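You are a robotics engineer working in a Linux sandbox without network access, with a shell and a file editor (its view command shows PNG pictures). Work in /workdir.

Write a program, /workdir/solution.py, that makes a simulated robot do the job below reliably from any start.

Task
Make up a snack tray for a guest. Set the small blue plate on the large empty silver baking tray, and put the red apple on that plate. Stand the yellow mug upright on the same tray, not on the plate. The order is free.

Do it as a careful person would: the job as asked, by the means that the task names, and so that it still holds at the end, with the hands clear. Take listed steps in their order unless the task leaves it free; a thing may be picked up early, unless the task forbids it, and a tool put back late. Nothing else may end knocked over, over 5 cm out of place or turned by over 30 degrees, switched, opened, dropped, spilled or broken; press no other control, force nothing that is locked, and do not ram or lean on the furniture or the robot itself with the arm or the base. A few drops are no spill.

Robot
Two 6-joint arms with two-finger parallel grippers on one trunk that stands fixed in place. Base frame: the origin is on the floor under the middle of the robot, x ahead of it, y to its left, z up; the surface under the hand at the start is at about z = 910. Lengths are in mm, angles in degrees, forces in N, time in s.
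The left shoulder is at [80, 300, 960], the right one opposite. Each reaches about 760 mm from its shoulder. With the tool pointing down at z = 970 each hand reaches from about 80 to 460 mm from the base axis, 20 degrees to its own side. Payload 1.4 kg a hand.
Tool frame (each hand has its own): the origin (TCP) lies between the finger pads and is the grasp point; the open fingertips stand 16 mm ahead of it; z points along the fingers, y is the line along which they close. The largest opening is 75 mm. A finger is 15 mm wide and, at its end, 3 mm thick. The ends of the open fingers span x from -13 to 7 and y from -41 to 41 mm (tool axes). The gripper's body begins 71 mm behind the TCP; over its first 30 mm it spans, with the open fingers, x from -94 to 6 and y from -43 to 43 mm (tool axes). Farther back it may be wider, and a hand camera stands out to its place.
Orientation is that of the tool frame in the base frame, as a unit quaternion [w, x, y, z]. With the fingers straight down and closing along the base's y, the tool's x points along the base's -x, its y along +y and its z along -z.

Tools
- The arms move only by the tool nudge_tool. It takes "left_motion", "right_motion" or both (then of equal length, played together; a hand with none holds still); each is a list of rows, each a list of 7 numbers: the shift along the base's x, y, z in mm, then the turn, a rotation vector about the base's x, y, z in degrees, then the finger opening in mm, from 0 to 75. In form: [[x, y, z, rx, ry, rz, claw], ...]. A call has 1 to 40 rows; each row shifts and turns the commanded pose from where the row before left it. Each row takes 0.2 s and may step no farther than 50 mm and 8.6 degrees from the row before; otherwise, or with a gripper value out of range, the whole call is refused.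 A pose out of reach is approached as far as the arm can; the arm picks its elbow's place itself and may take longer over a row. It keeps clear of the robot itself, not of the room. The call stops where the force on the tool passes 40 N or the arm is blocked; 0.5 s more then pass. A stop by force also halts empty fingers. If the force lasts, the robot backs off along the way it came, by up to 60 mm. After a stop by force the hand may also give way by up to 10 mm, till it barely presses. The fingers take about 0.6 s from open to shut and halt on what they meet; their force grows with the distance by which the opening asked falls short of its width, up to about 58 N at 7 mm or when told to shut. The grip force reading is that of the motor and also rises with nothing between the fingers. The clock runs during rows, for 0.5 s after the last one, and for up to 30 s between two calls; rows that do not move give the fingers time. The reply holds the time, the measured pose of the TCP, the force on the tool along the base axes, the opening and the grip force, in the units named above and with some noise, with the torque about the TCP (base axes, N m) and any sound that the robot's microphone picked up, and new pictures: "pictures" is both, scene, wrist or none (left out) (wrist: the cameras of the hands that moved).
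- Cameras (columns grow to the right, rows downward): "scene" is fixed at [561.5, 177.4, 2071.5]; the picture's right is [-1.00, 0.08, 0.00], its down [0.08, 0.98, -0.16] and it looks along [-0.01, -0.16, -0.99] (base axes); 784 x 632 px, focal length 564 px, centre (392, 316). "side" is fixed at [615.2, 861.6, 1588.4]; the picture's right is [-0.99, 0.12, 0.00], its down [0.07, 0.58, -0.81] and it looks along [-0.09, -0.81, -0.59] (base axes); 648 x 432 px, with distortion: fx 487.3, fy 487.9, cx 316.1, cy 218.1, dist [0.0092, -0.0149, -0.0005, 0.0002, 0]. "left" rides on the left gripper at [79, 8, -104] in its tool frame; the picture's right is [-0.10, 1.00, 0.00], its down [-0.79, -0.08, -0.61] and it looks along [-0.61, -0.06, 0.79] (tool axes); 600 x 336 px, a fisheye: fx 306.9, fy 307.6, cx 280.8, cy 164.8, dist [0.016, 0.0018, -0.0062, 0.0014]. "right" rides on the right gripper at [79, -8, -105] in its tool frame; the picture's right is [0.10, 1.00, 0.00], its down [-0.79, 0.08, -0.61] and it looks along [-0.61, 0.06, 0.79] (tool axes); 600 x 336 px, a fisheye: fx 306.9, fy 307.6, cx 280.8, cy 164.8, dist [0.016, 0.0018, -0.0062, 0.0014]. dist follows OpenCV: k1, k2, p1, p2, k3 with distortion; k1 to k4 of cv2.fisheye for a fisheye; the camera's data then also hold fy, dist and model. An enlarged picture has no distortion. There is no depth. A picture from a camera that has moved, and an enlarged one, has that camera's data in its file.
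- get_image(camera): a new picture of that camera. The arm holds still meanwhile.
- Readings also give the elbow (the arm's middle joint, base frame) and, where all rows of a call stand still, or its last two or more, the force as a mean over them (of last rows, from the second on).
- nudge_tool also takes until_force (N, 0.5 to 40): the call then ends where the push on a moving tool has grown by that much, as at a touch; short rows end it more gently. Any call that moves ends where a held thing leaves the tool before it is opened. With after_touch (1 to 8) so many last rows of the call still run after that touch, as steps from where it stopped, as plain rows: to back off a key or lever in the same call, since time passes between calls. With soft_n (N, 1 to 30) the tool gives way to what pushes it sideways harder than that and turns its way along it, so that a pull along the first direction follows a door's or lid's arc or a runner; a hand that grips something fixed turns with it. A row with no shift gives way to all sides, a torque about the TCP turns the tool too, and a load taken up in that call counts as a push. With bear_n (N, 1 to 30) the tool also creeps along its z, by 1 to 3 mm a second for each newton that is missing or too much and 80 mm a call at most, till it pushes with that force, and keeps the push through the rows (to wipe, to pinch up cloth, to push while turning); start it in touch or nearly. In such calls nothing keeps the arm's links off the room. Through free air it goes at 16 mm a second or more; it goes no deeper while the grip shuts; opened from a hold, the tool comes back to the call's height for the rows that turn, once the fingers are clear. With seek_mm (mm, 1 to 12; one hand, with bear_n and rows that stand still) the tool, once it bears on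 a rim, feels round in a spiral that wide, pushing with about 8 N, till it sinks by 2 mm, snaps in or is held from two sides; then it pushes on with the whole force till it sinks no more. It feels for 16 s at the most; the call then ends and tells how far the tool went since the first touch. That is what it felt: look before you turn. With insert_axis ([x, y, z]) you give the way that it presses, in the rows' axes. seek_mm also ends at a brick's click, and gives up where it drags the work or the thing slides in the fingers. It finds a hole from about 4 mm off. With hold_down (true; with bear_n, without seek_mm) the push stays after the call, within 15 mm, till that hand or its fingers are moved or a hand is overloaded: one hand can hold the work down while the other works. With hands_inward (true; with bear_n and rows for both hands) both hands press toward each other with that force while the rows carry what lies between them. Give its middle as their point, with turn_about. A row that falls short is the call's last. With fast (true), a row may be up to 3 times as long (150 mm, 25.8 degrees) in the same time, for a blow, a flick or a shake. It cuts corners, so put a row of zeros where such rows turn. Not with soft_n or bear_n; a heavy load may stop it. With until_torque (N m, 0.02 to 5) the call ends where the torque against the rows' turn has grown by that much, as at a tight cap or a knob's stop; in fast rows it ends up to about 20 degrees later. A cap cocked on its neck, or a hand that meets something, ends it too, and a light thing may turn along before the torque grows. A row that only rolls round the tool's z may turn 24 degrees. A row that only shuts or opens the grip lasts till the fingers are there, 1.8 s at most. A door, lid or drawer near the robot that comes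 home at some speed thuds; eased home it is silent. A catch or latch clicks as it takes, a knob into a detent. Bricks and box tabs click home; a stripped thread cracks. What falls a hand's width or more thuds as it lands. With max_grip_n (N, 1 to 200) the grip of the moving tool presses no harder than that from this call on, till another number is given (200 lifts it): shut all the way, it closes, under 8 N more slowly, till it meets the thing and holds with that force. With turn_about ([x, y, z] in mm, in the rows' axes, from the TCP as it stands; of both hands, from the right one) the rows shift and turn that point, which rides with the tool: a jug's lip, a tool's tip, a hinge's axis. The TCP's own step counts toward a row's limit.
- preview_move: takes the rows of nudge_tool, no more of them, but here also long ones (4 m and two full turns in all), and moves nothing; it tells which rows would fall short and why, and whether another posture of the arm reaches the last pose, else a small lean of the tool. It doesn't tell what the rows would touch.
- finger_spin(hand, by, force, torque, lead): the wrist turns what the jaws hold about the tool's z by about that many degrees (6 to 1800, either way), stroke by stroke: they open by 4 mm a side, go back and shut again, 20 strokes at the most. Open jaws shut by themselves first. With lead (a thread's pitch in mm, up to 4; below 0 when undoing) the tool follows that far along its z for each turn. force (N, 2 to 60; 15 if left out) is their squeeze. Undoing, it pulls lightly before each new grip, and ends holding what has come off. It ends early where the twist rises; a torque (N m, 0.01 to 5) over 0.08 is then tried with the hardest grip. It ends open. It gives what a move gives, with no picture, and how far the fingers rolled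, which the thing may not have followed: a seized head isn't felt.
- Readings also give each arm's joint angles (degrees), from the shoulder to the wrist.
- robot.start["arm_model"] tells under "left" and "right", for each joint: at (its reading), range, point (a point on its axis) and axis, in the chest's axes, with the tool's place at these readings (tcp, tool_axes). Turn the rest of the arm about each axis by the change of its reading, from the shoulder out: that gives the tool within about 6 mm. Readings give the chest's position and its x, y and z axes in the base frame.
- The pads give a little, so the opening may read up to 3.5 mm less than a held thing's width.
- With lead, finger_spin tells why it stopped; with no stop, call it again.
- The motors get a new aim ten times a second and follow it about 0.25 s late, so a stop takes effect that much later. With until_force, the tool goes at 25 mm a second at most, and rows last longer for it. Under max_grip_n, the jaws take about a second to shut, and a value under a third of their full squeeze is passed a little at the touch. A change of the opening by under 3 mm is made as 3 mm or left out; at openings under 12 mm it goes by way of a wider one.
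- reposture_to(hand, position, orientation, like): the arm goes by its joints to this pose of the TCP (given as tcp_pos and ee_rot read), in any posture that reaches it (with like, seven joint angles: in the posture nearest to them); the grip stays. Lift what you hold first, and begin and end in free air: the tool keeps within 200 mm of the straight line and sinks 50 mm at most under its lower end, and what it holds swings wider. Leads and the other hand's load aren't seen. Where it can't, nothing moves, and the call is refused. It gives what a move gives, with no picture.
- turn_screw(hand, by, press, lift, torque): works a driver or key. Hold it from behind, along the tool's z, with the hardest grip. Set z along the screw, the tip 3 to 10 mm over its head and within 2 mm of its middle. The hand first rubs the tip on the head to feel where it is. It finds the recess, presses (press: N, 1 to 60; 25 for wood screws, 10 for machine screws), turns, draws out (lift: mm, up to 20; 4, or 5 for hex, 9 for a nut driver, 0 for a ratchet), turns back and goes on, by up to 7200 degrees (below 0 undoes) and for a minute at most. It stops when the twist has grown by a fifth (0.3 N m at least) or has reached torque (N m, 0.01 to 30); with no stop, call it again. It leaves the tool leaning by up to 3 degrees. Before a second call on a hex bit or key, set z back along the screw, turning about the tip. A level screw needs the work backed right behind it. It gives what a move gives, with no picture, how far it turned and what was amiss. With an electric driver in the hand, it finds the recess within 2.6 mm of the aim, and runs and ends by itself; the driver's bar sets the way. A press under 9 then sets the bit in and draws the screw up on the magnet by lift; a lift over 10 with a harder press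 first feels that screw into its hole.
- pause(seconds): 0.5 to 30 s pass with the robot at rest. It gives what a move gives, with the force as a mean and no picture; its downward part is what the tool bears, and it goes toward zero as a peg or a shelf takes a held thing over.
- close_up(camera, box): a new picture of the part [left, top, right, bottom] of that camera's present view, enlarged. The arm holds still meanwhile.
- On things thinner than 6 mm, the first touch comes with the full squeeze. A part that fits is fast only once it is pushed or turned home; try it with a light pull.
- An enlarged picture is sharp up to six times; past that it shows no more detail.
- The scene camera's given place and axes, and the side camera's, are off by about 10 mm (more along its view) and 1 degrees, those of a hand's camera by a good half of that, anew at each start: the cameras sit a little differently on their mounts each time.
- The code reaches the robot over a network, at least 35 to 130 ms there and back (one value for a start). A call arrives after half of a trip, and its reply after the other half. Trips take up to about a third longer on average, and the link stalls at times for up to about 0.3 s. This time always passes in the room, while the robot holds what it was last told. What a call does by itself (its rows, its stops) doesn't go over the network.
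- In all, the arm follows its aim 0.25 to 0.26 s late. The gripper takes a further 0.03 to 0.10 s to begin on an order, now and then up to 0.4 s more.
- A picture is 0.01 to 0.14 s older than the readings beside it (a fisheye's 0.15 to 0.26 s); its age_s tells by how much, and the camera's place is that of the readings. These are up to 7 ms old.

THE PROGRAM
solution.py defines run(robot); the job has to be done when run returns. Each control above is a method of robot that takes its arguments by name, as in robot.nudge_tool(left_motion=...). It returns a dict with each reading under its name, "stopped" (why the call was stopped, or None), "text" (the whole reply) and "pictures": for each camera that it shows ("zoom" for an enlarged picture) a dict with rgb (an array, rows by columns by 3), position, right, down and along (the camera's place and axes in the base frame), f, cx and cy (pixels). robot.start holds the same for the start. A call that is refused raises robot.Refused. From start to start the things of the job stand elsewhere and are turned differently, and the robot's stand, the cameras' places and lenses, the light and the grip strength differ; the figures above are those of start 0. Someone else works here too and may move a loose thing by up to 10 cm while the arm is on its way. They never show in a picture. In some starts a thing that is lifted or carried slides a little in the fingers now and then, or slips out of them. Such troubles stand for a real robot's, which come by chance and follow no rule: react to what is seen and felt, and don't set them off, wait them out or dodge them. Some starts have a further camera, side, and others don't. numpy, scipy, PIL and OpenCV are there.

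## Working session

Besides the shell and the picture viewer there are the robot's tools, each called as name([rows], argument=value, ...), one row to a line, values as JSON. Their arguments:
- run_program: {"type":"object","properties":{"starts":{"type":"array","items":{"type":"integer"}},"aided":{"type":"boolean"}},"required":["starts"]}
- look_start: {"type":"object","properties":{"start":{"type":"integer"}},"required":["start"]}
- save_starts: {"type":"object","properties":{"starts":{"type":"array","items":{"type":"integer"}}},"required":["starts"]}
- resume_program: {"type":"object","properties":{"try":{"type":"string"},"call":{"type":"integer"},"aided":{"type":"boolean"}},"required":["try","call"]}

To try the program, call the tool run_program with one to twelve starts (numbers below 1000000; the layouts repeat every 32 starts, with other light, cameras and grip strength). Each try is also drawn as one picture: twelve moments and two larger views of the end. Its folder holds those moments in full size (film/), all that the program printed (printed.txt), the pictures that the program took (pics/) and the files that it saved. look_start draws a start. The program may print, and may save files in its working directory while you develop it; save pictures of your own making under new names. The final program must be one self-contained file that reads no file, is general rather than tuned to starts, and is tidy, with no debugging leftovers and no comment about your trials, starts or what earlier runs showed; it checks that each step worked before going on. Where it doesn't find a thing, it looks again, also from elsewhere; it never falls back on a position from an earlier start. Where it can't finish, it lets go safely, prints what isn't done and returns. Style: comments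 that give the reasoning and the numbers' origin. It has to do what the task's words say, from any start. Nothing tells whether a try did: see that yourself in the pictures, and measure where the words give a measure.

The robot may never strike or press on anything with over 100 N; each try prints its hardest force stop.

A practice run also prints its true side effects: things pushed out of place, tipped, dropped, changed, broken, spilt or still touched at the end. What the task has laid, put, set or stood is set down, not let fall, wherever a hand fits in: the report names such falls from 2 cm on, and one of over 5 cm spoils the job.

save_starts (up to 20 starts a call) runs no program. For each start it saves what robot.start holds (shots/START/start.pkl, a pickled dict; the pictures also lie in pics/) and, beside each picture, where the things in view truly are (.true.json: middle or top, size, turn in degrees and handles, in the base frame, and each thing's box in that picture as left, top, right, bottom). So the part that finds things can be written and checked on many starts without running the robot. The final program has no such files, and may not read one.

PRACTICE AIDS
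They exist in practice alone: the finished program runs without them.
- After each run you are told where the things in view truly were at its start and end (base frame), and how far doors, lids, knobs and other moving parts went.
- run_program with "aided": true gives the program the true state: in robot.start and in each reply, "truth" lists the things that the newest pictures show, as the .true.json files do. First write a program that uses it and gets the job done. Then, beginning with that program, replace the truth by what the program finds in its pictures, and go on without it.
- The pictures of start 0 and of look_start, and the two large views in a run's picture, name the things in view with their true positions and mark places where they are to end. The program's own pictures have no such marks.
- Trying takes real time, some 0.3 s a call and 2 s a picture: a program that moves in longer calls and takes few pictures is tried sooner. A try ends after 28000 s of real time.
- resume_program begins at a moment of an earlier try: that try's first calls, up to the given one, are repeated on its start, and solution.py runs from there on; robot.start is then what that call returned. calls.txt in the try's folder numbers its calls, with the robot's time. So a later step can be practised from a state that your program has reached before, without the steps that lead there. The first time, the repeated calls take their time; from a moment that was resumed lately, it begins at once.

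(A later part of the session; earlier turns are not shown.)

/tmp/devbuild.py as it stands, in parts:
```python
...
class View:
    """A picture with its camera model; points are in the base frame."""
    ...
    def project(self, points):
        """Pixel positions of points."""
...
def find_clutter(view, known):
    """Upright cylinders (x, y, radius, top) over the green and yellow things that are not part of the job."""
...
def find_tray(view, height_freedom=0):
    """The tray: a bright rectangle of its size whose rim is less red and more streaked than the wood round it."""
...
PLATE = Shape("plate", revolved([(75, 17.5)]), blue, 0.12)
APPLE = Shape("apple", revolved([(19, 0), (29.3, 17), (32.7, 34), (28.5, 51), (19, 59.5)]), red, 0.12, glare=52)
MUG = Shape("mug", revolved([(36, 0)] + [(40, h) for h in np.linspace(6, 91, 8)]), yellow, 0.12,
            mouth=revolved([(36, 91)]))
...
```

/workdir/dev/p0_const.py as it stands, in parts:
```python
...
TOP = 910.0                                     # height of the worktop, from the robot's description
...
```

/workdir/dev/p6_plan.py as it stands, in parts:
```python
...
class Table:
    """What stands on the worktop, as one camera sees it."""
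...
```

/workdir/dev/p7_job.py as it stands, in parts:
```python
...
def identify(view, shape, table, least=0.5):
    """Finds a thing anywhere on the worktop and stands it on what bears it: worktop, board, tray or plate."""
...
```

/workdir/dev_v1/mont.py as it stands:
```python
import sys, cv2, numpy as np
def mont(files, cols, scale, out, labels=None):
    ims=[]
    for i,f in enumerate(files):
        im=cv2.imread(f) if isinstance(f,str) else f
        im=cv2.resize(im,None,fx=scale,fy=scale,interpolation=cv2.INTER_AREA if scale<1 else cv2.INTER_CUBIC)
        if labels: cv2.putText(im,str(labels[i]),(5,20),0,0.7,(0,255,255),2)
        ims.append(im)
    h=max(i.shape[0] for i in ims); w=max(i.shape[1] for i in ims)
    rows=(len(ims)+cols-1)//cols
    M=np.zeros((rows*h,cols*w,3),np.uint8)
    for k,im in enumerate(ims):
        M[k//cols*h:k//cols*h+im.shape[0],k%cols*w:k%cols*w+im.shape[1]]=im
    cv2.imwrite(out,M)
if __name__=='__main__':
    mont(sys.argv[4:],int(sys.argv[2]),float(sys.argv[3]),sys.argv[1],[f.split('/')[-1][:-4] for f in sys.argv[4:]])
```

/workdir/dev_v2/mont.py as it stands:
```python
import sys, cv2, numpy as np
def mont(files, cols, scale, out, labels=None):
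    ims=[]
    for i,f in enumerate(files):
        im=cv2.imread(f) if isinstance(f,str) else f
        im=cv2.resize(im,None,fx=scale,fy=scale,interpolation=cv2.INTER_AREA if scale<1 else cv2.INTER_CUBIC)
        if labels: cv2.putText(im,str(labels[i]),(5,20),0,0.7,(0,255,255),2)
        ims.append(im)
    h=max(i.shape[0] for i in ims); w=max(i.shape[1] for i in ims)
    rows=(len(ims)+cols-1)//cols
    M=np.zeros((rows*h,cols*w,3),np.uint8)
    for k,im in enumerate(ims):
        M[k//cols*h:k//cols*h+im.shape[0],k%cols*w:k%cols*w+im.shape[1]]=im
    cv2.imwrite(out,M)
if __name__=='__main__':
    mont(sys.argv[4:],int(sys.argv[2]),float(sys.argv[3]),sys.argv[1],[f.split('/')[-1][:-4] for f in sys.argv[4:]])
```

```bash
cd /workdir; cat dev/p7*.py
```

```text
FLAT = [10, 10, 0, 0, 0, 0]     # freedom of a thing that stands on a known level


def identify(view, shape, table, least=0.5):
    """Finds a thing anywhere on the worktop and stands it on what bears it: worktop, board, tray or plate."""
    places, freedom, from_hand = grid(*AREA, TOP), FLAT, view.model == "fisheye"
    if from_hand:
        # That camera looks low and is some degrees off, so the thing's size has to tell how far away it is.
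        # At 600 mm the apple is only 33 pixels wide, and farther things are left to the other hand.
        places, freedom = places[apart(places, view.position) < 600], [15, 15, 15, 0, 0, 0]
    thing = find(view, shape, places, freedom, least=least)
    if thing is None:
        return None
    z = TOP
    round_it = view.project(thing.foot + (shape.radius + 12) * heading(np.arange(0, 360, 15.0)))
    if shape is APPLE and PLATE in table.things and apart(thing.foot, table.things[PLATE].foot) < 60:
        z = table.things[PLATE].foot[2] + PLATE_FLOOR
    elif table.depth(thing.foot) > 0:
        z += TRAY_FLOOR
    elif is_dark(view, np.median(sample(view.light, round_it))):
        z += BOARD
    if not from_hand:
        thing = fit_outline(view, Sighting(shape, view.on_level(view.project(thing.foot), z), thing.R), FLAT, (4, 3))
    if shape is MUG:
        thing = turned_to_handle(view, thing)
    return thing.shifted((z - thing.foot[2]) * UP)


def locate(view, expected, within, lean):
    """A thing as a hand's camera sees it, up to `within` mm and about `lean` degrees from as expected, or None."""
    shape = expected.shape
    lean = 0 if shape is APPLE else lean        # its outline is too round to show one
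    if within <= 30:
        seen = fit_outline(view, expected, [8, 8, 8, lean, lean, 0], (8, 5, 4, 3, 3))
        if seen.matched >= 0.6 and seen.visible >= 0.3:
            return seen
    # An error of some degrees in the arm's readings makes the worktop seem up to 25 mm off its height.
    places = [grid(expected.foot - within, expected.foot + within, expected.foot[2] + dz) for dz in (-24, -12, 0, 12)]
    return find(view, shape, np.concatenate(places), [12, 12, 12, lean, lean, 0], expected.R)


def locate_held(view, held, p, R):
    """A held thing as the hand's camera sees it, or None: it can only turn about the grip or slide down the pads."""
    down = unit(R[2, 1] * R[:, 1] - UP)
    fits = [fit_outline(view, held.shifted(slide * down), [2, 2, 2, 5, 5, 0], (8, 5, 4, 3, 3), pivot=p)
            for slide in (0, 10, 20)]
    # Glare and the mug's stripes give edges too, so a slide has to fit clearly better, and any fit well.
    best = max(fits, key=lambda fit: fit.matched + 0.15 * (fit is fits[0]))
    return best if best.matched >= 0.75 else None


class Job:
    """Surveys the worktop, and takes one thing after the other to its place until none is missing."""

    def __init__(self, robot):
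        self.robot = robot
        self.arms = [Arm(robot, "left"), Arm(robot, "right")]
        self.rises = {}             # by how much each fixed camera stands higher than stated
        self.table = None           # as the scene camera sees it
        self.offsets = []           # every measure so far of where a hand finds a thing, less where that camera does
        self.unmeasured = set(self.arms)    # the arms that have no such measure of their own yet
        self.in_vain = []           # every look of a hand that failed: at which place, and from which direction
        self.mug_first = False      # whether the mug has to go before the apple

    # ---- Looking

    def overview(self, camera="scene"):
        """A picture of a fixed camera. The tray's known size tells once how high that camera really is."""
        view = View(self.robot.get_image(camera=camera)["pictures"][camera])
        if camera not in self.rises:
            tray = find_tray(view, 6)
            if tray is not None:
                self.rises[camera] = TOP - tray.foot[2]
        view.position[2] += self.rises.get(camera, 0.0)
        return view

    def views(self):
        """Pictures of the worktop from ever more places; swinging an arm also uncovers what it may have hidden."""
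        yield self.overview()
        if "side" in self.robot.start["pictures"]:
            yield self.overview("side")
        for arm in self.arms:
            for swing in (0, -30, 60):
                self.park(arm, swing)
                yield self.overview()
                view = arm.look()
                view.position -= arm.offset
                yield view
            self.park(arm)

    def survey(self):
        """Finds the tray and the three things afresh; what one picture doesn't show is sought in the next."""
        table = None
        for view in self.views():
            tray = None if view.model == "fisheye" else find_tray(view)
            if table is None and tray is not None:
                table, first = Table(tray, {}), view
            elif tray is not None:
                view.position += table.tray.foot - tray.foot        # the cameras are to agree on the tray
            if table is None:
                continue
            for shape in (PLATE, MUG, APPLE):
                if shape not in table.things:
                    # The later pictures are slanted and show more of the room, so they have to fit better,
                    # though from the side the mug's stripes and handle break a third of its outline.
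                    thing = identify(view, shape, table, 0.5 if view is first else 0.58 if shape is MUG else 0.7)
                    if thing is not None:
                        table.things[shape] = thing
            if len(table.things) == 3:
                break
        if table is None:
            raise Trouble("the tray is not to be seen")
        self.table = Table(table.tray, table.things, find_clutter(first, table.things))
        for arm in self.arms:
            self.park(arm)

    def refresh(self, held=None):
        """Notes what has been moved, with an arm in the way: what is hidden is taken to stand where it stood."""
        view, table = self.overview(), self.table
        tray = find_tray(view)

        def better(new, old):
            return new.matched > fit_outline(view, old, [2, 2, 0, 0, 0, 0.5], (4,)).matched + 0.15

        # A hidden part shifts a fit by a few millimetres, so only more than 12 count as a move; 100 is the most.
        if tray is not None:
            rim = tray.foot + TRAY.surface @ tray.R.T
            if table.depth(rim).min() < -12 and better(tray, table.tray):
                table.tray = tray
        for shape, old in table.without(held).things.items():
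            thing = identify(view, shape, table)
            if thing is not None and 12 < apart(thing.foot, old.foot) < 120 and better(thing, old):
                table.things[shape] = thing
        return view

    def seen_by(self, arm):
        """The worktop in the terms of this arm's readings."""
        return self.table.shifted(arm.offset)

    def agrees(self, arm, seen):
        """Takes a hand's sighting as the measure of that arm's offset, unless the thing may have been moved unseen.

        Most of an offset is the scene camera's error, so it is alike for both arms and all places to some 20 mm.
        One that is unlike all earlier ones is believed only when a second attempt gives it again.
        """
        offset = seen.foot - self.table.things[seen.shape].foot
        believed = not self.offsets or apart(np.array(self.offsets), offset).min() < 30
        self.offsets.append(offset)
        if believed:
            self.measured(arm, offset)
        return believed

    def measured(self, arm, offset):
        """Sets an arm's offset. Its level part also serves the other arm, until that has measured its own."""
        self.unmeasured.discard(arm)
        for other in self.unmeasured:
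            other.offset = offset * [1, 1, 0]
        arm.offset = offset

    def lose_sight(self, arm, shape):
        """Ends an attempt after a failed look. If the thing hasn't been moved, the next one comes from elsewhere."""
        middle = self.table.things[shape].foot + shape.middle
        self.in_vain.append((middle, unit(arm.p + arm.R @ CAMERA - arm.offset - middle)))
        raise Trouble(f"the {shape.name} is not seen where it was")

    def missing(self):
        """The things that are not yet where they belong; each must be clear of any rim by a few millimetres."""
        if self.table is None:
            return [PLATE, APPLE, MUG]
        plate, apple, mug = (self.table.things.get(shape) for shape in (PLATE, APPLE, MUG))
        done = {
            PLATE: plate is not None and self.table.depth(plate.foot) > PLATE.radius + 7,
            APPLE: apple is not None and plate is not None and apart(apple.foot, plate.foot) < 45,
            # The mug is only recognised by its round, open mouth, so one that is found stands upright.
            MUG: mug is not None and self.table.depth(mug.foot) > MUG.radius + TRAY_WALL - 3
            and (plate is None or apart(mug.foot, plate.foot) > PLATE.radius + MUG.radius + 2),
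        }
        return [shape for shape, ok in done.items() if not ok]

    # ---- Planning

    def arms_for(self, shape):
        """Both arms, the one nearer to the thing first."""
        return sorted(self.arms, key=lambda arm: apart(arm.linkage.foot, self.table.things[shape].foot))

    def spots(self, arm, shape, table):
        """Places for a thing, and their costs. The plate's has to suit the arm that brings the other two."""
        others = [other for other in (APPLE, MUG) if other in self.table.things]
        if shape is PLATE and others:
            arm = self.arms_for(others[0])[0]
        return spots_for(shape, table, arm.linkage.foot, self.mug_first)

    def plan(self, arm, thing, table):
        """The grasp that is best for taking a thing and setting it down, and the cost of both."""
        others = table.without(thing.shape)
        spots = self.spots(arm, thing.shape, others)
        foot = self.table.things[thing.shape].foot
        in_vain = [direction for place, direction in self.in_vain if apart(place, foot) < 12]
        best = (None, np.inf)
        for grasp in grasps(arm, thing, table, in_vain):
            if grasp.cost < best[1]:
                cost = grasp.cost + placing(arm, Load(thing, *grasp.pose(thing)), *spots, others)[1]
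                best = min(best, (grasp, cost), key=lambda option: option[1])
        return best

    def next_thing(self, todo):
        """The plate comes first, then the apple, unless the mug is in the way of the arm that takes or carries it."""
        self.mug_first = False
        if APPLE in todo and MUG in todo:
            arm = self.arms_for(APPLE)[0]
            table = self.seen_by(arm)
            apple, goal = table.things[APPLE], table.tray if PLATE in todo else table.things[PLATE]
            table = table.without(APPLE)
            grasp = grasps(arm, apple, table.without(MUG))[0]
            p, R = grasp.pose(apple)
            swing = bearing(goal.foot - arm.linkage.foot) - bearing(apple.foot - arm.linkage.foot)
            path = (line(grasp.pose(apple, LOOKS[APPLE][0]), (p, R), 20)
                    + line((p + 25 * UP, R), (p + goal.foot - apple.foot + 25 * UP, turn(swing * UP) @ R), 20))
            hindered, free = (clearance(arm, *stacked(path), OPEN, t) for t in (table, table.without(MUG)))
            self.mug_first = bool(np.any(hindered < np.minimum(free, 20)))
        return PLATE if PLATE in todo else MUG if self.mug_first else todo[0]

    def choose_arm(self, shape):
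        """The arm on the thing's side, or the other one if that is much better placed; and its grasp."""
        options = []
        for arm in self.arms_for(shape):
            table = self.seen_by(arm)
            options.append((arm, *self.plan(arm, table.things[shape], table)))
            if options[-1][2] < 4:      # from about 4 on, some margin is wholly used up
                break
        return min(options, key=lambda option: option[2])[:2]

    # ---- Moving

    def park(self, arm, swing=30):
        """Folds an arm back behind the worktop's edge, swung outward, with its camera facing the worktop."""
        goal = arm.linkage.pose([swing * arm.sign, -35, 112, 70, 0, 0])
        if np.linalg.norm(arm.p - goal[0]) > 25:
            arm.follow(route(arm, goal, self.seen_by(arm)) if self.table else arm.by_joints(arm.pose, goal, 45))

    def prepare(self):
        """Parks both arms, and on the way finds out where their cameras sit."""
        for arm in self.arms:
            # A hand may begin below the worktop's edge: it goes straight up, to over the mug's height.
            arm.follow(line(arm.pose, (np.append(arm.p[:2], max(arm.p[2], TOP + 105)), arm.R), 35))
            views = [View(self.robot.start["pictures"][arm.side]), arm.picture()]
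            for swing in (30, 0, -20):      # the dark fingers need a light background in some of the pictures
                self.park(arm, swing)
                views.append(arm.picture())
                if arm.calibrate(views) > 0.4:
                    break
            self.park(arm)

    def approach(self, arm, shape, grasp):
        """Brings the hand before a thing; returns where its camera sees it."""
        table = self.seen_by(arm)
        arm.opening = OPENINGS[shape]
        p, R = grasp.pose(table.things[shape], LOOKS[shape][0])
        arm.follow(route(arm, at_level(arm, (p, R), p[2] + 20), table))     # higher: the arm's error isn't known yet
        self.refresh()
        expected = self.seen_by(arm).things[shape]
        # A thing that lies across the tray's rim leans by up to 14 degrees.
        seen = locate(arm.look(), expected, 70, 8 if abs(table.depth(expected.foot)) < shape.radius else 2.5)
        if seen is None or not self.agrees(arm, seen):
            self.lose_sight(arm, shape)
        return seen

    def line_up(self, arm, seen):
        """Plans the grasp anew for a thing as the hand sees it, and goes to where that grasp begins."""
        table = self.seen_by(arm)
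        grasp = self.plan(arm, seen, table)[0]
        arm.follow(route(arm, arm.linkage.nearest(*grasp.pose(seen, LOOKS[seen.shape][0])), table))
        return grasp

    def pick(self, arm, shape, grasp):
        """Takes a thing and lifts it a little; returns how it lies in the hand."""
        seen = self.approach(arm, shape, grasp)
        grasp = self.line_up(arm, seen)
        for back in LOOKS[shape]:
            arm.settle(*grasp.pose(seen, back), within=4 if back > 60 else 1.5)
            last, seen = seen, locate(arm.look(), seen, 24, 2.5)
            if seen is None or apart(seen.foot, last.foot) > 18:      # twice what two looks differ by
                self.lose_sight(arm, shape)
            # The first look may be 10 mm off, which at full stretch can call for another grasp.
            if back == LOOKS[shape][0] and arm.linkage.solve(*grasp.pose(seen))[1] < 4:
                grasp = self.line_up(arm, seen)
            if arm.linkage.solve(*grasp.pose(seen))[1] < -4:    # so far short, the fingers would only push it away
                raise Trouble(f"the {shape.name} is out of reach")
        self.agrees(arm, seen)
        arm.settle(*grasp.pose(seen, LOOKS[shape][-1]))
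        arm.settle(*grasp.pose(seen), step=12, tries=2)
        load = Load(seen, *arm.pose)
        # Crockery is held off its middle and needs the full grip; 30 N is twenty times the apple's weight.
        arm.grip(0.0, max_grip_n=30 if shape is APPLE else 200)
        if not self.holds(arm, shape):
            raise Trouble(f"the {shape.name} was missed")
        arm.relax()
        arm.settle(arm.p + 25 * UP, arm.R, within=4, step=15, tries=4)
        return self.check_load(arm, load)

    def holds(self, arm, shape):
        """Whether the thing is in the fingers. Where its loss ends a move, they haven't yet had the time to shut."""
        lost = "left the tool" in (arm.reply["stopped"] or "")
        return arm.opening == 0 and not lost and HELD_WIDTHS[shape][0] < arm.width < HELD_WIDTHS[shape][1]

    def check_load(self, arm, load):
        """Makes sure that the load is still held; returns how it lies now.

        The fingers hide too much of the apple to tell, but it is round and can only lie between them.
        """
        seen = None if load.shape is APPLE else locate_held(arm.look(), load.at(*arm.pose), *arm.pose)
        if not self.holds(arm, load.shape):
            raise Trouble(f"the {load.shape.name} has slipped out")
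        return load if seen is None else Load(seen, *arm.pose)

    def take_bearings(self, arm, load):
        """Near the tray, notes what has been moved, and measures the arm's offset there if the load is in sight."""
        held = load.at(*arm.pose)
        foot = held.foot - arm.offset
        # The hand hides much of the load; a third of its outline still places it to 5 mm.
        seen = find(self.refresh(load.shape), load.shape, grid(foot - 70, foot + 70, foot[2]), FLAT, held.R, 0.35)
        if seen is not None and (seen.matched > 0.5 or apart(seen.foot, foot) < 25):
            self.measured(arm, held.foot - seen.foot)
            self.offsets.append(arm.offset)

    def deliver(self, arm, load):
        """Carries a load to its place, choosing that anew after every look, and sets it down."""
        goal, arrived = None, False
        for _ in range(12):
            table = self.seen_by(arm).without(load.shape)
            goal = placing(arm, load, *self.spots(arm, load.shape, table), table, goal)[0]
            if arrived and apart(arm.p, goal[0]) < 25 and np.linalg.norm(turn_between(arm.R, goal[1])) < 12:
                break
            path, arrived = stretch(arm, load, goal, table)
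            arm.follow(path)
            load = self.check_load(arm, load)
            if apart(arm.p, goal[0]) < 1.2 * STRETCH:
                self.take_bearings(arm, load)
        else:
            raise Trouble(f"the {load.shape.name} can't be brought to its place")
        arm.settle(*at_level(arm, goal, arm.p[2]), within=3)
        arm.settle(*at_level(arm, goal, goal[0][2] + 22), within=3)
        self.lower(arm, *goal)
        self.table.things[load.shape] = load.at(*arm.pose).shifted(-arm.offset)
        self.let_go(arm, load.shape)

    def lower(self, arm, p, R):
        """Goes down in steps of 6 mm until the load stands; p: where that is expected.

        The force readings are too rough for these light things, but the soft arm stays behind its command when
        they touch. Friction alone can hold it for two steps, so well above p it takes four to be sure.
        """
        heights, stalled = [arm.p[2]], 0
        while stalled < (2 if arm.p[2] < p[2] + 14 else 4):
            if len(heights) > 30:
                raise Trouble("nothing was felt under the load")
            arm.follow([at_level(arm, (p, R), heights[0] - 6 * len(heights))], learn=False)
            stalled = stalled + 1 if heights[-1] - arm.p[2] < 1.8 else 0
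            heights.append(arm.p[2])
        arm.relax()

    def let_go(self, arm, shape):
        """Opens the hand and draws it back."""
        arm.grip(OPENINGS[shape])
        way = way_out(shape, arm.R)
        if shape is PLATE:      # flatter at first, so that the lower finger doesn't lift the rim
            arm.follow(line(arm.pose, (arm.p + 24 * unit(way * [1, 1, 0.75]), arm.R), 10))
        arm.follow(line(arm.pose, (arm.p + 60 * way, arm.R), 15))

    def recover(self, arm, shape):
        """After a trouble, sets down what the hand may still hold and takes the arm out of the way."""
        for step in (lambda: self.holds(arm, shape) and self.lower(arm, arm.p - 60 * UP, arm.R),
                     lambda: self.let_go(arm, shape), lambda: self.park(arm)):
            try:
                step()
            except Trouble as trouble:
                print("While backing off:", trouble)

    def work(self):
        """Goes on until nothing is missing, or nothing more can be done about it."""
        self.prepare()
        attempts = {PLATE: 0, APPLE: 0, MUG: 0}
        # Crockery that has slipped out may lean on a rim, which doesn't show from above, so it is set down anew
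        # wherever it lies. The apple rolls to rest by itself.
        dropped = set()
        while True:
            self.survey()
            if not self.missing():      # it has to last: an apple that is still rolling shows in a second look
                self.robot.pause(seconds=2)
                self.survey()
            missing = self.missing()
            # Seven attempts allow for a thing being moved, missed and dropped; the apple needs the plate in place.
            todo = [shape for shape, count in attempts.items()
                    if (shape in missing or shape in dropped) and shape in self.table.things and count < 7]
            if APPLE in todo and PLATE in missing and PLATE not in todo:
                todo.remove(APPLE)
            if not todo:
                return
            shape = self.next_thing(todo)
            attempts[shape] += 1
            if shape is PLATE and APPLE not in missing:     # the apple rides along, so it is no obstacle
                del self.table.things[APPLE]
                self.mug_first = False
            arm, grasp = self.choose_arm(shape)
            try:
                self.deliver(arm, self.pick(arm, shape, grasp))
                dropped.discard(shape)
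                self.park(arm)
            except Trouble as trouble:
                print("Looking again:", trouble)
                if shape is not APPLE and arm.opening == 0 and not self.holds(arm, shape):
                    dropped.add(shape)
                self.recover(arm, shape)


def run(robot):
    """Does the job and prints how it stands at the end."""
    job = Job(robot)
    try:
        job.work()
    except Trouble as trouble:      # only comes from looking and parking, with empty hands
        print("Giving up:", trouble)
    places = {PLATE: "the plate is not on the tray", APPLE: "the apple is not on the plate",
              MUG: "the mug does not stand on the tray"}
    missing = [places[shape] for shape in job.missing()]
    print("Not done: " + "; ".join(missing) + "." if missing else "The snack tray is made up.")
```

```bash
cd /workdir; ls runs/035_start430; cat runs/035_start430/log.txt | cut -c1-220 | head -70; cat dev/x_log.py; cat dev/build.sh
```

```text
calls.txt
film
film.png
log.pkl
log.txt
pics
printed.txt
solution.py
v00_scene.jpg
v01_plate.jpg
v02_plate.jpg
v03_plate.jpg
v04_plate.jpg
v05_plate.jpg
v06_plate.jpg
v07_plate.jpg
v08_plate.jpg
v09_plate.jpg
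v10_scene.jpg
v11_mug.jpg
v12_mug.jpg
v13_mug.jpg
v14_mug.jpg
v15_mug.jpg
v16_mug.jpg
v17_mug.jpg
v18_scene.jpg
v19_apple.jpg
v20_apple.jpg
v21_apple.jpg
v22_apple.jpg
v23_scene.jpg
v24_scene.jpg
5    move 8 to [ 222.4  393.8 1064.3] tilt 33.0 err [-0.  -1.4  2.6] zmax 1064.0
6 cal left 0.81 [  76.     6.6 -101.3]
10    move 8 to [ 222.5 -394.1 1064.2] tilt 33.0 err [2.2 0.8 3.6] zmax 1064.0
11 cal right 0.67 [  78.8   -7.9 -107.2]
11 v0 SURVEY tray [683.2   3.  910. ] 10 m1.00 | plate [ 537.5 -420.8  924. ] m0.73 | mug [557.7 278.1 910. ] m0.78 h-170 | apple [629.2 388.1 910. ] m1.00 clutter 134
11 PLAN right plate mug_first True cost 0.0 3.02 tilt 60.0 yaw -14 y [ 0.5 -0.1  0.9]
20    move 18 to [ 399.6 -380.8 1006.3] tilt 60.0 err [-0.2 -1.2 -2.7] zmax 1068.0
22  v1 locate plate [ 536.4 -431.1  918.2] d [ -1.  -10.3  -5.8] up [-0.  -0.6] m0.99 v0.78 tool [-13.3  14.2 159.4] w19.5 
22    offset [ -1.  -10.3  -5.8] 
22 PLAN right plate mug_first True cost 0.0 3.17 tilt 60.0 yaw -15 y [ 0.5 -0.1  0.9]
25  v2 locate plate [ 534.4 -430.1  919.2] d [-2.  1.  1.] up [ 0.1 -0.8] m1.00 v0.76 tool [ -4.1  31.6 144.9] w19.5 
28  v3 locate plate [ 536.2 -430.5  918.9] d [ 1.8 -0.4 -0.3] up [ 0.1 -0.7] m0.96 v0.78 tool [ -5.1  31.9 103.5] w19.5 
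31  v4 locate plate [ 535.9 -429.1  918.4] d [-0.3  1.4 -0.4] up [ 0.4 -0.7] m0.96 v0.77 tool [-4.3 32.6 83.5] w19.5 
31    offset [-1.6 -8.3 -5.6] 
34    grip 0.0 3.4 56.0 [ 471.9 -405.9  939.9]
38  v5 locate plate [ 536.4 -430.2  942.5] d [1.1 0.7 0.9] up [-0.8 -0.3] m0.96 v0.59 tool [-4.2 32.5 61. ] w3.4 
41    move 10 to [ 462.4 -299.9  949.8] tilt 60.0 err [3.1 0.1 0.9] zmax 956.0
42  v6 locate plate [ 534.6 -310.   930.4] d [ 0.4 -0.7 -0.1] up [-1.   0.2] m0.94 v0.59 tool [-4.8 32.6 61.4] w3.4 
44    move 10 to [ 517.8 -200.1  974. ] tilt 59.0 err [-1.7 -2.2 -0.2] zmax 974.0
45  v7 locate plate [ 585.5 -208.5  952.4] d [-0.3 -8.6 -0.3] up [0.6 5.9] m0.93 v0.60 tool [-11.6  31.9  60.9] w3.4 
48    move 10 to [ 568.9 -101.   973.7] tilt 60.0 err [-1.3  1.8  0.4] zmax 974.0
49  v8 locate plate NONE 
49    bearings [-2.5 -2.5 -5.6]
53    move 10 to [620.9   5.6 965.7] tilt 61.0 err [-1.3 -0.6  1.1] zmax 966.0
54  v9 locate plate [684.2  31.3 945.9] d [ 0.   0.4 -0.1] up [-0.2 -1.6] m0.81 v0.60 tool [-11.7  31.8  60.9] w3.4 
54    bearings [-2.6 -0.5 -5.6]
56   LOWER to [621.2   6.7 930.6] tilt 59.0 yaw 35
61      down [952.1, 942.7, 937.2, 935.7, 934.5]
62    grip 20.0 20.3 0.1 [625.1   8.6 934.4]
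70    move 21 to [ 222.5 -394.1 1064.2] tilt 34.0 err [ 0.4 -3.4  1.3] zmax 1082.0
70 v10 SURVEY tray [683.1   3.  910. ] 10 m0.99 | plate [691.3  37.2 914. ] m0.88 | mug [557.7 278.1 910. ] m0.80 h-170 | apple [629.2 388.1 910. ] m1.00 clutter 132
70 PLAN left mug mug_first True cost 0.75 2.17 tilt 46.0 yaw -3 y [0. 1. 0.]
79    move 12 to [ 520.2  241.1 1082.1] tilt 45.0 err [ 0.3 -0.8 -5.2] zmax 1102.0
82  v11 locate mug [556.6 274.8 906.2] d [ 1.5 -2.7 -3.8] up [1.1 0.6] m0.89 v0.57 tool [ 64.9  35.5 113.3] w40.0 
82    offset [-1.1 -3.2 -3.8] 
82 PLAN left mug mug_first True cost 0.75 2.21 tilt 46.0 yaw -3 y [0.1 1.  0. ]
86  v12 locate mug [559.5 276.3 905.6] d [ 2.9  1.4 -0.6] up [1.1 1. ] m0.88 v0.74 tool [53.9 40.  99.2] w40.0 
90  v13 locate mug [562.4 274.7 905.3] d [ 2.9 -1.6 -0.3] up [1.4 1.5] m0.78 v0.76 tool [38.4 36.7 66.1] w40.0 
90    offset [ 4.7 -3.4 -4.7] 
96    grip 0.0 9.6 56.1 [561.3 240.4 983.3]
100  v14 locate mug NONE 
102    move 8 to [ 553.7  144.  1013.4] tilt 44.0 err [-0.1 -0.4 -3.6] zmax 1013.0
103  v15 locate mug NONE 
106    move 9 to [ 547.8   48.5 1029.4] tilt 45.0 err [ 0.9 -0.5  0.5] zmax 1029.0
106  v16 locate mug NONE 
106    bearings [ 8.9  3.4 -4.7]
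112    move 8 to [ 545.5  -39.5 1029.4] tilt 46.0 err [ 0.7  1.8 -2.7] zmax 1029.0
112  v17 locate mug NONE 
112    bearings [ 8.7  1.6 -4.7]
118   LOWER to [545.3 -41.3 985.4] tilt 46.0 yaw -46
123      down [1003.0, 997.4, 992.1, 991.8, 991.3]
125    grip 40.0 39.8 0.1 [550.5 -44.6 991.9]
132    move 19 to [ 222.4  393.8 1064.3] tilt 34.0 err [-2.7  1.8  3.2] zmax 1121.0
132 v18 SURVEY tray [683.3   3.1 910. ] 10 m0.98 | plate [691.9  37.3 914. ] m0.89 | mug [575.9 -22.1 914. ] m0.81 h135 | apple [629.1 387.9 910. ] m1.00 clutter 127
132 PLAN left apple mug_first False cost 0.25 1.97 tilt 46.0 yaw 9 y [-0.2  1.   0. ]
141    move 15 to [ 573.6  379.6 1015.7] tilt 45.0 err [ 0.  -9.8 -6. ] zmax 1104.0
143  v19 locate apple [628.9 385.1 907. ] d [-8.9 -4.4  1.7] up [ 0. -0.] m0.95 v1.00 tool [ 9.9  7.2 91.5] w74.6 
143    offset [-0.2 -2.8 -3. ] 
143 PLAN left apple mug_first False cost 0.25 1.57 tilt 46.0 yaw 9 y [-0.1  1.   0. ]
148  v20 locate apple [629.4 388.2 907.1] d [0.5 3.1 0.1] up [ 0. -0.] m0.97 v1.00 tool [-2.2  3.2 89.1] w74.6 
152  v21 locate apple [629.8 386.2 907.9] d [ 0.4 -2.   0.8] up [ 0. -0.] m0.94 v1.00 tool [ 1.3 -2.  51.5] w74.6 
154  v22 locate apple [629.5 387.6 908.6] d [-0.2  1.4  0.7] up [ 0. -0.] m0.92 v1.00 tool [-0.7  2.  25.3] w74.6 
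154    offset [ 0.5 -0.4 -1.4] 
159    apple in tool [ 0.3 -0.2  4. ]
160    grip 0.0 62.1 28.2 [627.5 387.6 941.4]
166    move 9 to [643.  275.  967.5] tilt 49.0 err [-1.6  0.4 -1.7] zmax 968.0
169    move 9 to [656.2 162.6 967.5] tilt 55.0 err [3.5 0.  3.5] zmax 968.0
169    bearings [ 1.4 -3.  -1.4]
174    move 11 to [671.9  47.1 983.5] tilt 58.0 err [-0.3 -0.4  1.5] zmax 984.0
174    bearings [ 1.4 -3.  -1.4]


import pickle
np.set_printoptions(precision=1, suppress=True, linewidth=170)
LOG=[]
LF=open('log.txt','w')
def log(*a): print(*a,file=LF,flush=True)
def truth(d,name):
    for x in d.get('truth',[]):
        if x['name']==name: return x
def tr(a,name):
    t=truth(a.reply,name)
    return t and (t['centre'],t['tilt'],t['yaw'],t['foot_top_z'])
def show(arm,tag=''):
    log(tag,arm.side[0],'t',arm.reply['time_s'],'p',arm.p,'lag',arm.p-arm.aim[0],turn_between(arm.aim[1],arm.R),'F',arm.force,'w',arm.width,arm.reply[arm.side+'_finger_force'],arm.reply['stopped'])
NV=[0]
def snap(view,tag,*pairs):
    im=view.rgb[...,::-1].copy()
    for shape,fit in pairs:
        if fit is None: continue
        pts,_=shape.edges(view,fit.foot,fit.R,50)
        for u in view.project(fit.foot+pts@fit.R.T):
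            if np.all(np.abs(u)<5000): cv2.circle(im,tuple(u.round().astype(int).tolist()),1,(0,255,0),-1)
    cv2.imwrite(f'v{NV[0]:02d}_{tag}.png',im); NV[0]+=1
def zoom(robot,cam,point,r,tag):
    v=View(robot.start['pictures'][cam]); u=v.project(point); k=r*v.pixels_per_mm(point)
    b=[max(0,int(u[0]-k*1.3)),max(0,int(u[1]-k)),min(v.width,int(u[0]+k*1.3)),min(v.height,int(u[1]+k))]
    z=robot.close_up(camera=cam,box=b); snap(View(z['pictures']['zoom']),tag); return z
def park(a):
    sg=1 if a.side=='left' else -1
    if a.p[2]<1000: a.follow(line(a.aim,(np.array([*a.p[:2],1010]),a.R)))
    a.follow(a.by_joints(a.aim,a.linkage.pose([sg*30,-35,112,70,0,0])))
#!/bin/bash
# build.sh [final]: concatenates the modules; without "final" the dev hooks are appended
cd /workdir
if [ "$1" = final ]; then cat dev/p[0-9]_*.py > solution.py; else cat dev/p[0-9]_*.py dev/x_dev.py > solution.py; fi
python3 -m py_compile solution.py
```

```bash
cd /workdir; cat dev/x_dev.py; cat dev/lib.py; python3 dev/mont.py view/a.png 2 1 runs/035_start430/v00_scene.jpg runs/035_start430/v10_scene.jpg runs/035_start430/v06_plate.jpg runs/035_start430/v07_plate.jpg
```

```text
# ---- development hooks ----
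import pickle, time as _time
np.set_printoptions(precision=1, suppress=True, linewidth=170)
LF=open('log.txt','w'); LOG=[]; NV=[0]; TRUTH={}; NOW=[0]
def log(*a): print(f'{NOW[0]:.0f}',*a,file=LF,flush=True)
NAMES={'plate':'small plate','mug':'mug','apple':'eating apple','tray':'baking tray'}
def tr(shape):
    t=TRUTH.get(NAMES[shape.name])
    return '' if not t else f"T{np.array(t['centre'])-(18*heading(t['yaw']) if shape is MUG else 0)} tilt{t['tilt']} yaw{t['yaw']:.0f}"
def snap(view,tag,*fits):
    im=view.rgb[...,::-1].copy()
    for fit in fits:
        if fit is None: continue
        pts,_=fit.shape.edges(view,fit.foot,fit.R,50)
        if fit.shape is MUG: pts=np.concatenate([pts,[(r,0,h) for r,h in HANDLE]])
        for u in view.project(fit.foot+pts@fit.R.T):
            if np.all(np.abs(u)<5000): cv2.circle(im,tuple(u.round().astype(int).tolist()),1,(0,255,0),-1)
    cv2.imwrite(f'v{NV[0]:02d}_{tag}.jpg',im); NV[0]+=1
def wrapm(cls,name,after=None,before=None):
    old=getattr(cls,name)
    def new(*a,**k):
        if before: before(*a,**k)
        r=old(*a,**k)
        if after: after(r,*a,**k)
        return r
    setattr(cls,name,new)
def _rd(r,arm,reply):
    NOW[0]=reply['time_s']
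    for t in reply.get('truth',[]): TRUTH[t['name']]=t
    extra=[l for l in reply['text'].split('\n') if any(w in l for w in ('sound','stopped','reach','heard'))and not l.startswith('truth')]
    if extra: log('   TEXT',extra)
wrapm(Arm,'_read',_rd)
wrapm(Arm,'calibrate',lambda r,a,v: log('cal',a.side,round(r,2),a.mount[0]))
LAST={}
def _look(v,a): LAST['arm']=a
wrapm(Arm,'look',_look)
def _scene(v,job,camera='scene'):
    LAST['scene']=v
    if camera!='scene': log('SIDE VIEW')
wrapm(Job,'overview',_scene)
_locate,_locate_held=locate,locate_held
def locate(v,exp,*a): return _logged(_locate,v,exp,*a)
def locate_held(v,exp,*a): return _logged(_locate_held,v,exp,*a)
def _logged(f,v,exp,*a):
    r=f(v,exp,*a); arm=LAST['arm']; snap(v,exp.shape.name,r)
    LOG.append(dict(n=NV[0]-1,shape=exp.shape.name,pic=arm.reply['pictures'][arm.side],position=v.position,axes=v.axes,hidden=v.hidden.copy(),p=arm.p,R=arm.R,width=arm.width,opening=arm.opening,foot=exp.foot,footR=exp.R,args=a,truth=dict(TRUTH),res=None if r is None else (r.foot,r.R,r.matched,r.visible)))
    if r is None: log(f' v{NV[0]-1} locate',exp.shape.name,'NONE',tr(exp.shape))
    else: log(f' v{NV[0]-1} locate',exp.shape.name,r.foot,'d',r.foot-exp.foot,'up',r.R[:2,2]*57.3,f'm{r.matched:.2f} v{r.visible:.2f}','tool',arm.R.T@(r.foot+r.R@r.shape.middle-arm.p),f'w{arm.width}',tr(exp.shape))
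    return r
def desc(t): return ' '.join([f'tray {t.tray.foot} {bearing(t.tray.R[:,0]):.0f} m{t.tray.matched:.2f}',*[f'| {s.name} {x.foot} m{x.matched:.2f}'+(f' h{bearing(x.R[:,0]):.0f}' if s is MUG else '') for s,x in t.things.items()]])
def _sv(r,job,*a,**k):
    t=job.table; snap(LAST['scene'],'scene',t.tray,*t.things.values())
    log(f'v{NV[0]-1} SURVEY',desc(t),'clutter',len(t.clutter))
wrapm(Job,'survey',_sv)
def _rf(r,job,*a):
    if desc(job.table)!=LAST['desc']:
        snap(r,'refresh',job.table.tray,*job.table.things.values()); log(f'v{NV[0]-1} CHANGED',desc(job.table))
wrapm(Job,'refresh',_rf,lambda job,*a: LAST.update(desc=desc(job.table)))
wrapm(Job,'agrees',lambda r,job,arm,seen: log('   offset',arm.offset,'' if r else 'DISAGREES'))
wrapm(Job,'take_bearings',lambda r,job,arm,*a: log('   bearings',arm.offset))
def tiltof(R): return np.degrees(np.arccos(-R[2,2])).round()
wrapm(Job,'plan',lambda g,job,arm,th,*a: log('PLAN',arm.side,th.shape.name,'mug_first',job.mug_first,'cost',round(g[0].cost,2),round(g[1],2),'tilt',tiltof(g[0].R),'yaw',round(bearing(g[0].R[:,2])),'y',g[0].R[:,1]))
wrapm(Arm,'settle',lambda r,a,p,R,**k: np.linalg.norm(a.p-p)>3.5 and log('   settle',p,'err',a.p-p,turn_between(R,a.R),'sag',a.sag))
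wrapm(Arm,'grip',lambda r,a,o,**k: log('   grip',o,a.width,a.reply[a.side+'_finger_force'],a.p))
DOWN=[]
def _fol(r,a,poses,learn=True):
    if not learn: DOWN.append(round(float(a.p[2]),1))
    elif len(poses)>6: log('   move',len(poses),'to',poses[-1][0],'tilt',tiltof(a.R),'err',a.p-poses[-1][0],'zmax',max(x[0][2] for x in poses).round())
wrapm(Arm,'follow',_fol)
wrapm(Job,'lower',lambda r,*a: (log('     down',DOWN),DOWN.clear()),lambda job,arm,p,R: log('  LOWER to',p,'tilt',tiltof(R),'yaw',round(bearing(R[:,2]))))
_init=Trouble.__init__
def _ti(self,*a): _init(self,*a); log('TROUBLE',*a)
Trouble.__init__=_ti
_run=run
def run(robot):
    try: _run(robot)
    finally: pickle.dump(LOG,open('log.pkl','wb'))
wrapm(Job,'recover',lambda r,job,arm,shape: log('recovered',tr(shape)),lambda job,arm,shape: log('recover at',arm.p,arm.width,tr(shape)))
_Load=Load.__init__
def _li(self,thing,p,R):
    _Load(self,thing,p,R)
    if thing.shape is APPLE: log('   apple in tool',self.foot+self.axes@APPLE.middle) if LAST.get('picking') and not LAST.get('planning') else None
Load.__init__=_li
wrapm(Job,'pick',lambda *a: LAST.update(picking=False),lambda *a: LAST.update(picking=True))
wrapm(Job,'plan',lambda *a: LAST.update(planning=False),lambda *a: LAST.update(planning=True))
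import os,pickle,sys,json,time
exec(''.join(open('/workdir/dev/'+f).read() for f in sorted(os.listdir('/workdir/dev')) if f.startswith('p') and f[1].isdigit() and f.endswith('.py')))
sys.path.insert(0,'/workdir/dev')
from mont import mont
np.set_printoptions(precision=1, suppress=True, linewidth=170)
def draw(im,view,shape,fit,col=(0,255,0),k=1):
    if fit is None: return
    pts,_=shape.edges(view,fit.foot,fit.R,60)
    for u in view.project(fit.foot+pts@fit.R.T):
        if np.all(np.abs(u)<5000): cv2.circle(im,tuple(((u+.5)*k-.5).round().astype(int).tolist()),1,col,-1)
```

View /workdir/view/a.png

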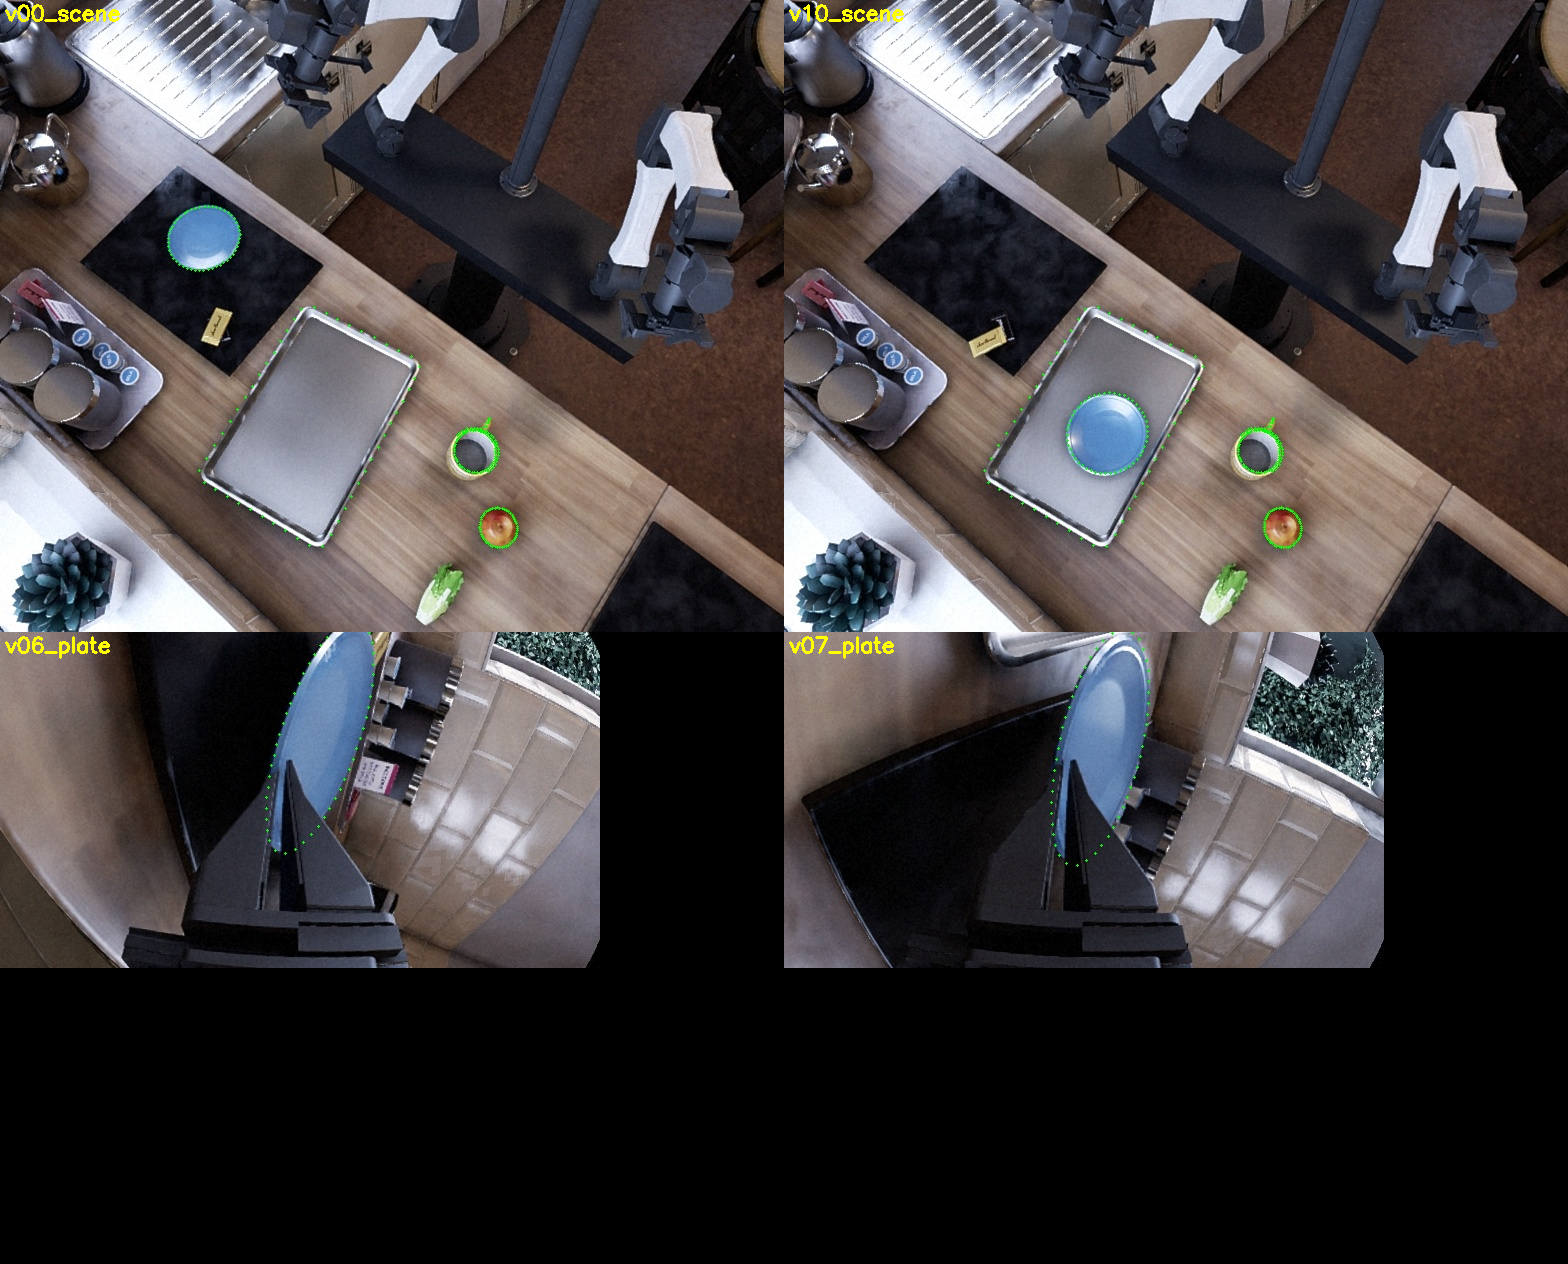

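```bash
cd /workdir; python3 - <<'E'
import json,glob
for f in sorted(glob.glob('shots/14/pics/*scene*.true.json')):
    d=json.load(open(f))
    for t in (d if isinstance(d,list) else d.get('things',d)):
        print(t)
E
sed -n 20,50p runs/035_start430/calls.txt | cut -c1-400; ls runs/035_start430/film runs/035_start430/pics | head -60
```

```text
{'name': 'small plate', 'centre': [535.0, -430.0, 934.0], 'size': [150.0, 150.0, 19.0], 'yaw': -37.0, 'tilt': 0, 'foot_top_z': [924.0, 943.0], 'box': [580, 289, 666, 375]}
{'name': 'baking tray', 'centre': [681.0, 1.0, 919.0], 'size': [390.0, 270.0, 18.0], 'yaw': -170.0, 'tilt': 0, 'foot_top_z': [910.0, 928.0], 'box': [293, 137, 470, 365]}
{'name': 'eating apple', 'centre': [627.0, 387.0, 940.0], 'size': [67.0, 64.0, 60.0], 'yaw': -26.0, 'tilt': 0, 'foot_top_z': [910.0, 970.0], 'box': [142, 255, 182, 292]}
{'name': 'mug', 'centre': [542.0, 274.0, 956.0], 'size': [116.0, 80.0, 92.0], 'yaw': -173.0, 'tilt': 0, 'foot_top_z': [910.0, 1002.0], 'handles': [[492.0, 267.0, 962.0]], 'box': [190, 284, 249, 353]}
{'name': 'granite worktop saver', 'centre': [580.0, -400.0, 917.0], 'size': [300.0, 420.0, 14.0], 'yaw': -178.0, 'tilt': 0, 'foot_top_z': [910.0, 924.0], 'box': [482, 224, 726, 394]}
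{'name': 'crockery cupboard left door', 'centre': [394.0, 262.0, 498.0], 'handles': [[359.0, 74.0, 789.0]], 'moves': 'turns', 'axis': [0.0, 0.0, -1.0], 'pivot': [385.0, 519.0, 139.0], 'now': 0.0, 'shut_open': [0.0, 100.0], 'box': [330, 424, 352, 428]}
{'name': 'sink cupboard left door', 'centre': [132.0, -612.0, 498.0], 'handles': [[-45.0, -577.0, 789.0]], 'moves': 'turns', 'axis': [0.0, 0.0, -1.0], 'pivot': [378.0, -603.0, 139.0], 'now': 0.0, 'shut_open': [0.0, 84.0], 'box': [588, 428, 697, 607]}
20 30.0 s nudge_tool
21 30.8 s nudge_tool
22 32.0 s nudge_tool
23 32.8 s nudge_tool
24 34.0 s nudge_tool
25 34.8 s nudge_tool
26 35.9 s nudge_tool
27 36.9 s nudge_tool
28 37.7 s nudge_tool
29 40.7 s nudge_tool
30 41.5 s nudge_tool
31 44.3 s nudge_tool
32 45.1 s nudge_tool
33 48.0 s nudge_tool
34 48.8 s nudge_tool
35 48.9 s get_image
36 53.1 s nudge_tool
37 53.8 s nudge_tool
38 54.0 s get_image
39 56.3 s nudge_tool
40 57.0 s nudge_tool
41 57.8 s nudge_tool
42 58.6 s nudge_tool
43 59.4 s nudge_tool
44 60.2 s nudge_tool
45 61.0 s nudge_tool
46 62.2 s nudge_tool
47 63.5 s nudge_tool
48 65.3 s nudge_tool
49 70.1 s nudge_tool
50 70.2 s get_image
runs/035_start430/film:
00_0s.png
01_11s.png
02_32s.png
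03_49s.png
04_70s.png
05_85s.png
06_107s.png
07_118s.png
08_141s.png
09_157s.png
10_184s.png
11_196s.png

runs/035_start430/pics:
000_left.json
000_left.png
000_right.json
000_right.png
000_scene.json
000_scene.png
000_side.json
000_side.png
002_left.json
002_left.png
004_left.json
004_left.png
007_right.json
007_right.png
009_right.json
009_right.png
011_scene.json
011_scene.png
014_scene.json
014_scene.png
015_right.json
015_right.png
017_right.json
017_right.png
021_right.json
021_right.png
025_right.json
025_right.png
033_right.json
033_right.png
036_right.json
036_right.png
039_right.json
039_right.png
041_right.json
041_right.png
042_scene.json
042_scene.png
044_right.json
044_right.png
045_scene.json
045_scene.png
059_scene.json
059_scene.png
062_scene.json
```

```bash
cd /workdir; cat dev/t_pic.py; cat > /tmp/a.py <<'E'
import sys; sys.path.insert(0,'/workdir/dev')
exec(open('/workdir/dev/lib.py').read())
from PIL import Image
def load(p):
    d=json.load(open(p+'.json')); d['rgb']=np.array(Image.open(p+'.png').convert('RGB')); return View(d)
v=load('runs/035_start430/pics/011_scene')
tray=find_tray(v,6); v.position[2]+=TOP-tray.foot[2]; tray=find_tray(v)
t=Table(tray,{})
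for s in (PLATE,MUG,APPLE): t.things[s]=identify(v,s,t)
c=find_clutter(v,t.things)
print(c[(c[:,1]<0)])
ims=[]
for n in ('011_scene','042_scene','045_scene'):
    v=load('runs/035_start430/pics/'+n); im=v.rgb[220:420,120:380,::-1].copy(); im=cv2.resize(im,None,fx=3,fy=3,interpolation=cv2.INTER_CUBIC)
    if n=='011_scene':
        for r in c:
            u=(v.project(np.array([r[0],r[1],935.]))-[120,220]+.5)*3
            cv2.circle(im,tuple(u.astype(int).tolist()),2,(0,0,255),-1)
    ims.append(im)
cv2.imwrite('view/a.png',np.hstack(ims[:2]))
E
python3 /tmp/a.py; python3 dev/mont.py view/b.png 2 1.3 runs/035_start430/pics/0{33,36,39,41}_right.png
```

```text
exec(open('/workdir/dev/lib.py').read())
def loadpic(path):
    j=json.load(open(path+'.json')); j=dict(j); j['rgb']=cv2.imread(path+'.png')[...,::-1].copy(); return j
[[ 624. -278.    6.  942.]
 [ 624. -270.    6.  942.]
 [ 624. -262.    6.  942.]
 [ 632. -294.    6.  942.]
 [ 632. -286.    6.  942.]
 [ 632. -278.    6.  942.]
 [ 632. -270.    6.  942.]
 [ 632. -262.    6.  942.]
 [ 632. -254.    6.  942.]
 [ 640. -294.    6.  942.]
 [ 640. -286.    6.  942.]
 [ 640. -278.    6.  942.]
 [ 640. -270.    6.  942.]
 [ 640. -262.    6.  942.]
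 [ 640. -254.    6.  942.]
 [ 648. -294.    6.  942.]
 [ 648. -286.    6.  942.]
 [ 648. -278.    6.  942.]
 [ 648. -270.    6.  942.]
 [ 648. -262.    6.  942.]
 [ 648. -254.    6.  942.]
 [ 648. -246.    6.  942.]
 [ 656. -286.    6.  942.]
 [ 656. -278.    6.  942.]
 [ 656. -270.    6.  942.]
 [ 656. -262.    6.  942.]
 [ 656. -254.    6.  942.]
 [ 656. -246.    6.  942.]
 [ 664. -286.    6.  942.]
 [ 664. -278.    6.  942.]
 [ 664. -270.    6.  942.]
 [ 664. -262.    6.  942.]
 [ 664. -254.    6.  942.]
 [ 664. -246.    6.  942.]
 [ 672. -286.    6.  942.]
 [ 672. -278.    6.  942.]
 [ 672. -270.    6.  942.]
 [ 672. -262.    6.  942.]
 [ 672. -254.    6.  942.]
 [ 672. -246.    6.  942.]
 [ 680. -278.    6.  942.]
 [ 680. -270.    6.  942.]
 [ 680. -262.    6.  942.]
 [ 680. -254.    6.  942.]
 [ 680. -246.    6.  942.]
 [ 680. -238.    6.  942.]
 [ 688. -278.    6.  942.]
 [ 688. -270.    6.  942.]
 [ 688. -262.    6.  942.]
 [ 688. -254.    6.  942.]
 [ 688. -246.    6.  942.]
 [ 688. -238.    6.  942.]
 [ 696. -278.    6.  942.]
 [ 696. -270.    6.  942.]
 [ 696. -262.    6.  942.]
 [ 696. -254.    6.  942.]
 [ 696. -246.    6.  942.]
 [ 696. -238.    6.  942.]
 [ 704. -270.    6.  942.]
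 [ 704. -262.    6.  942.]
 [ 704. -254.    6.  942.]]
```

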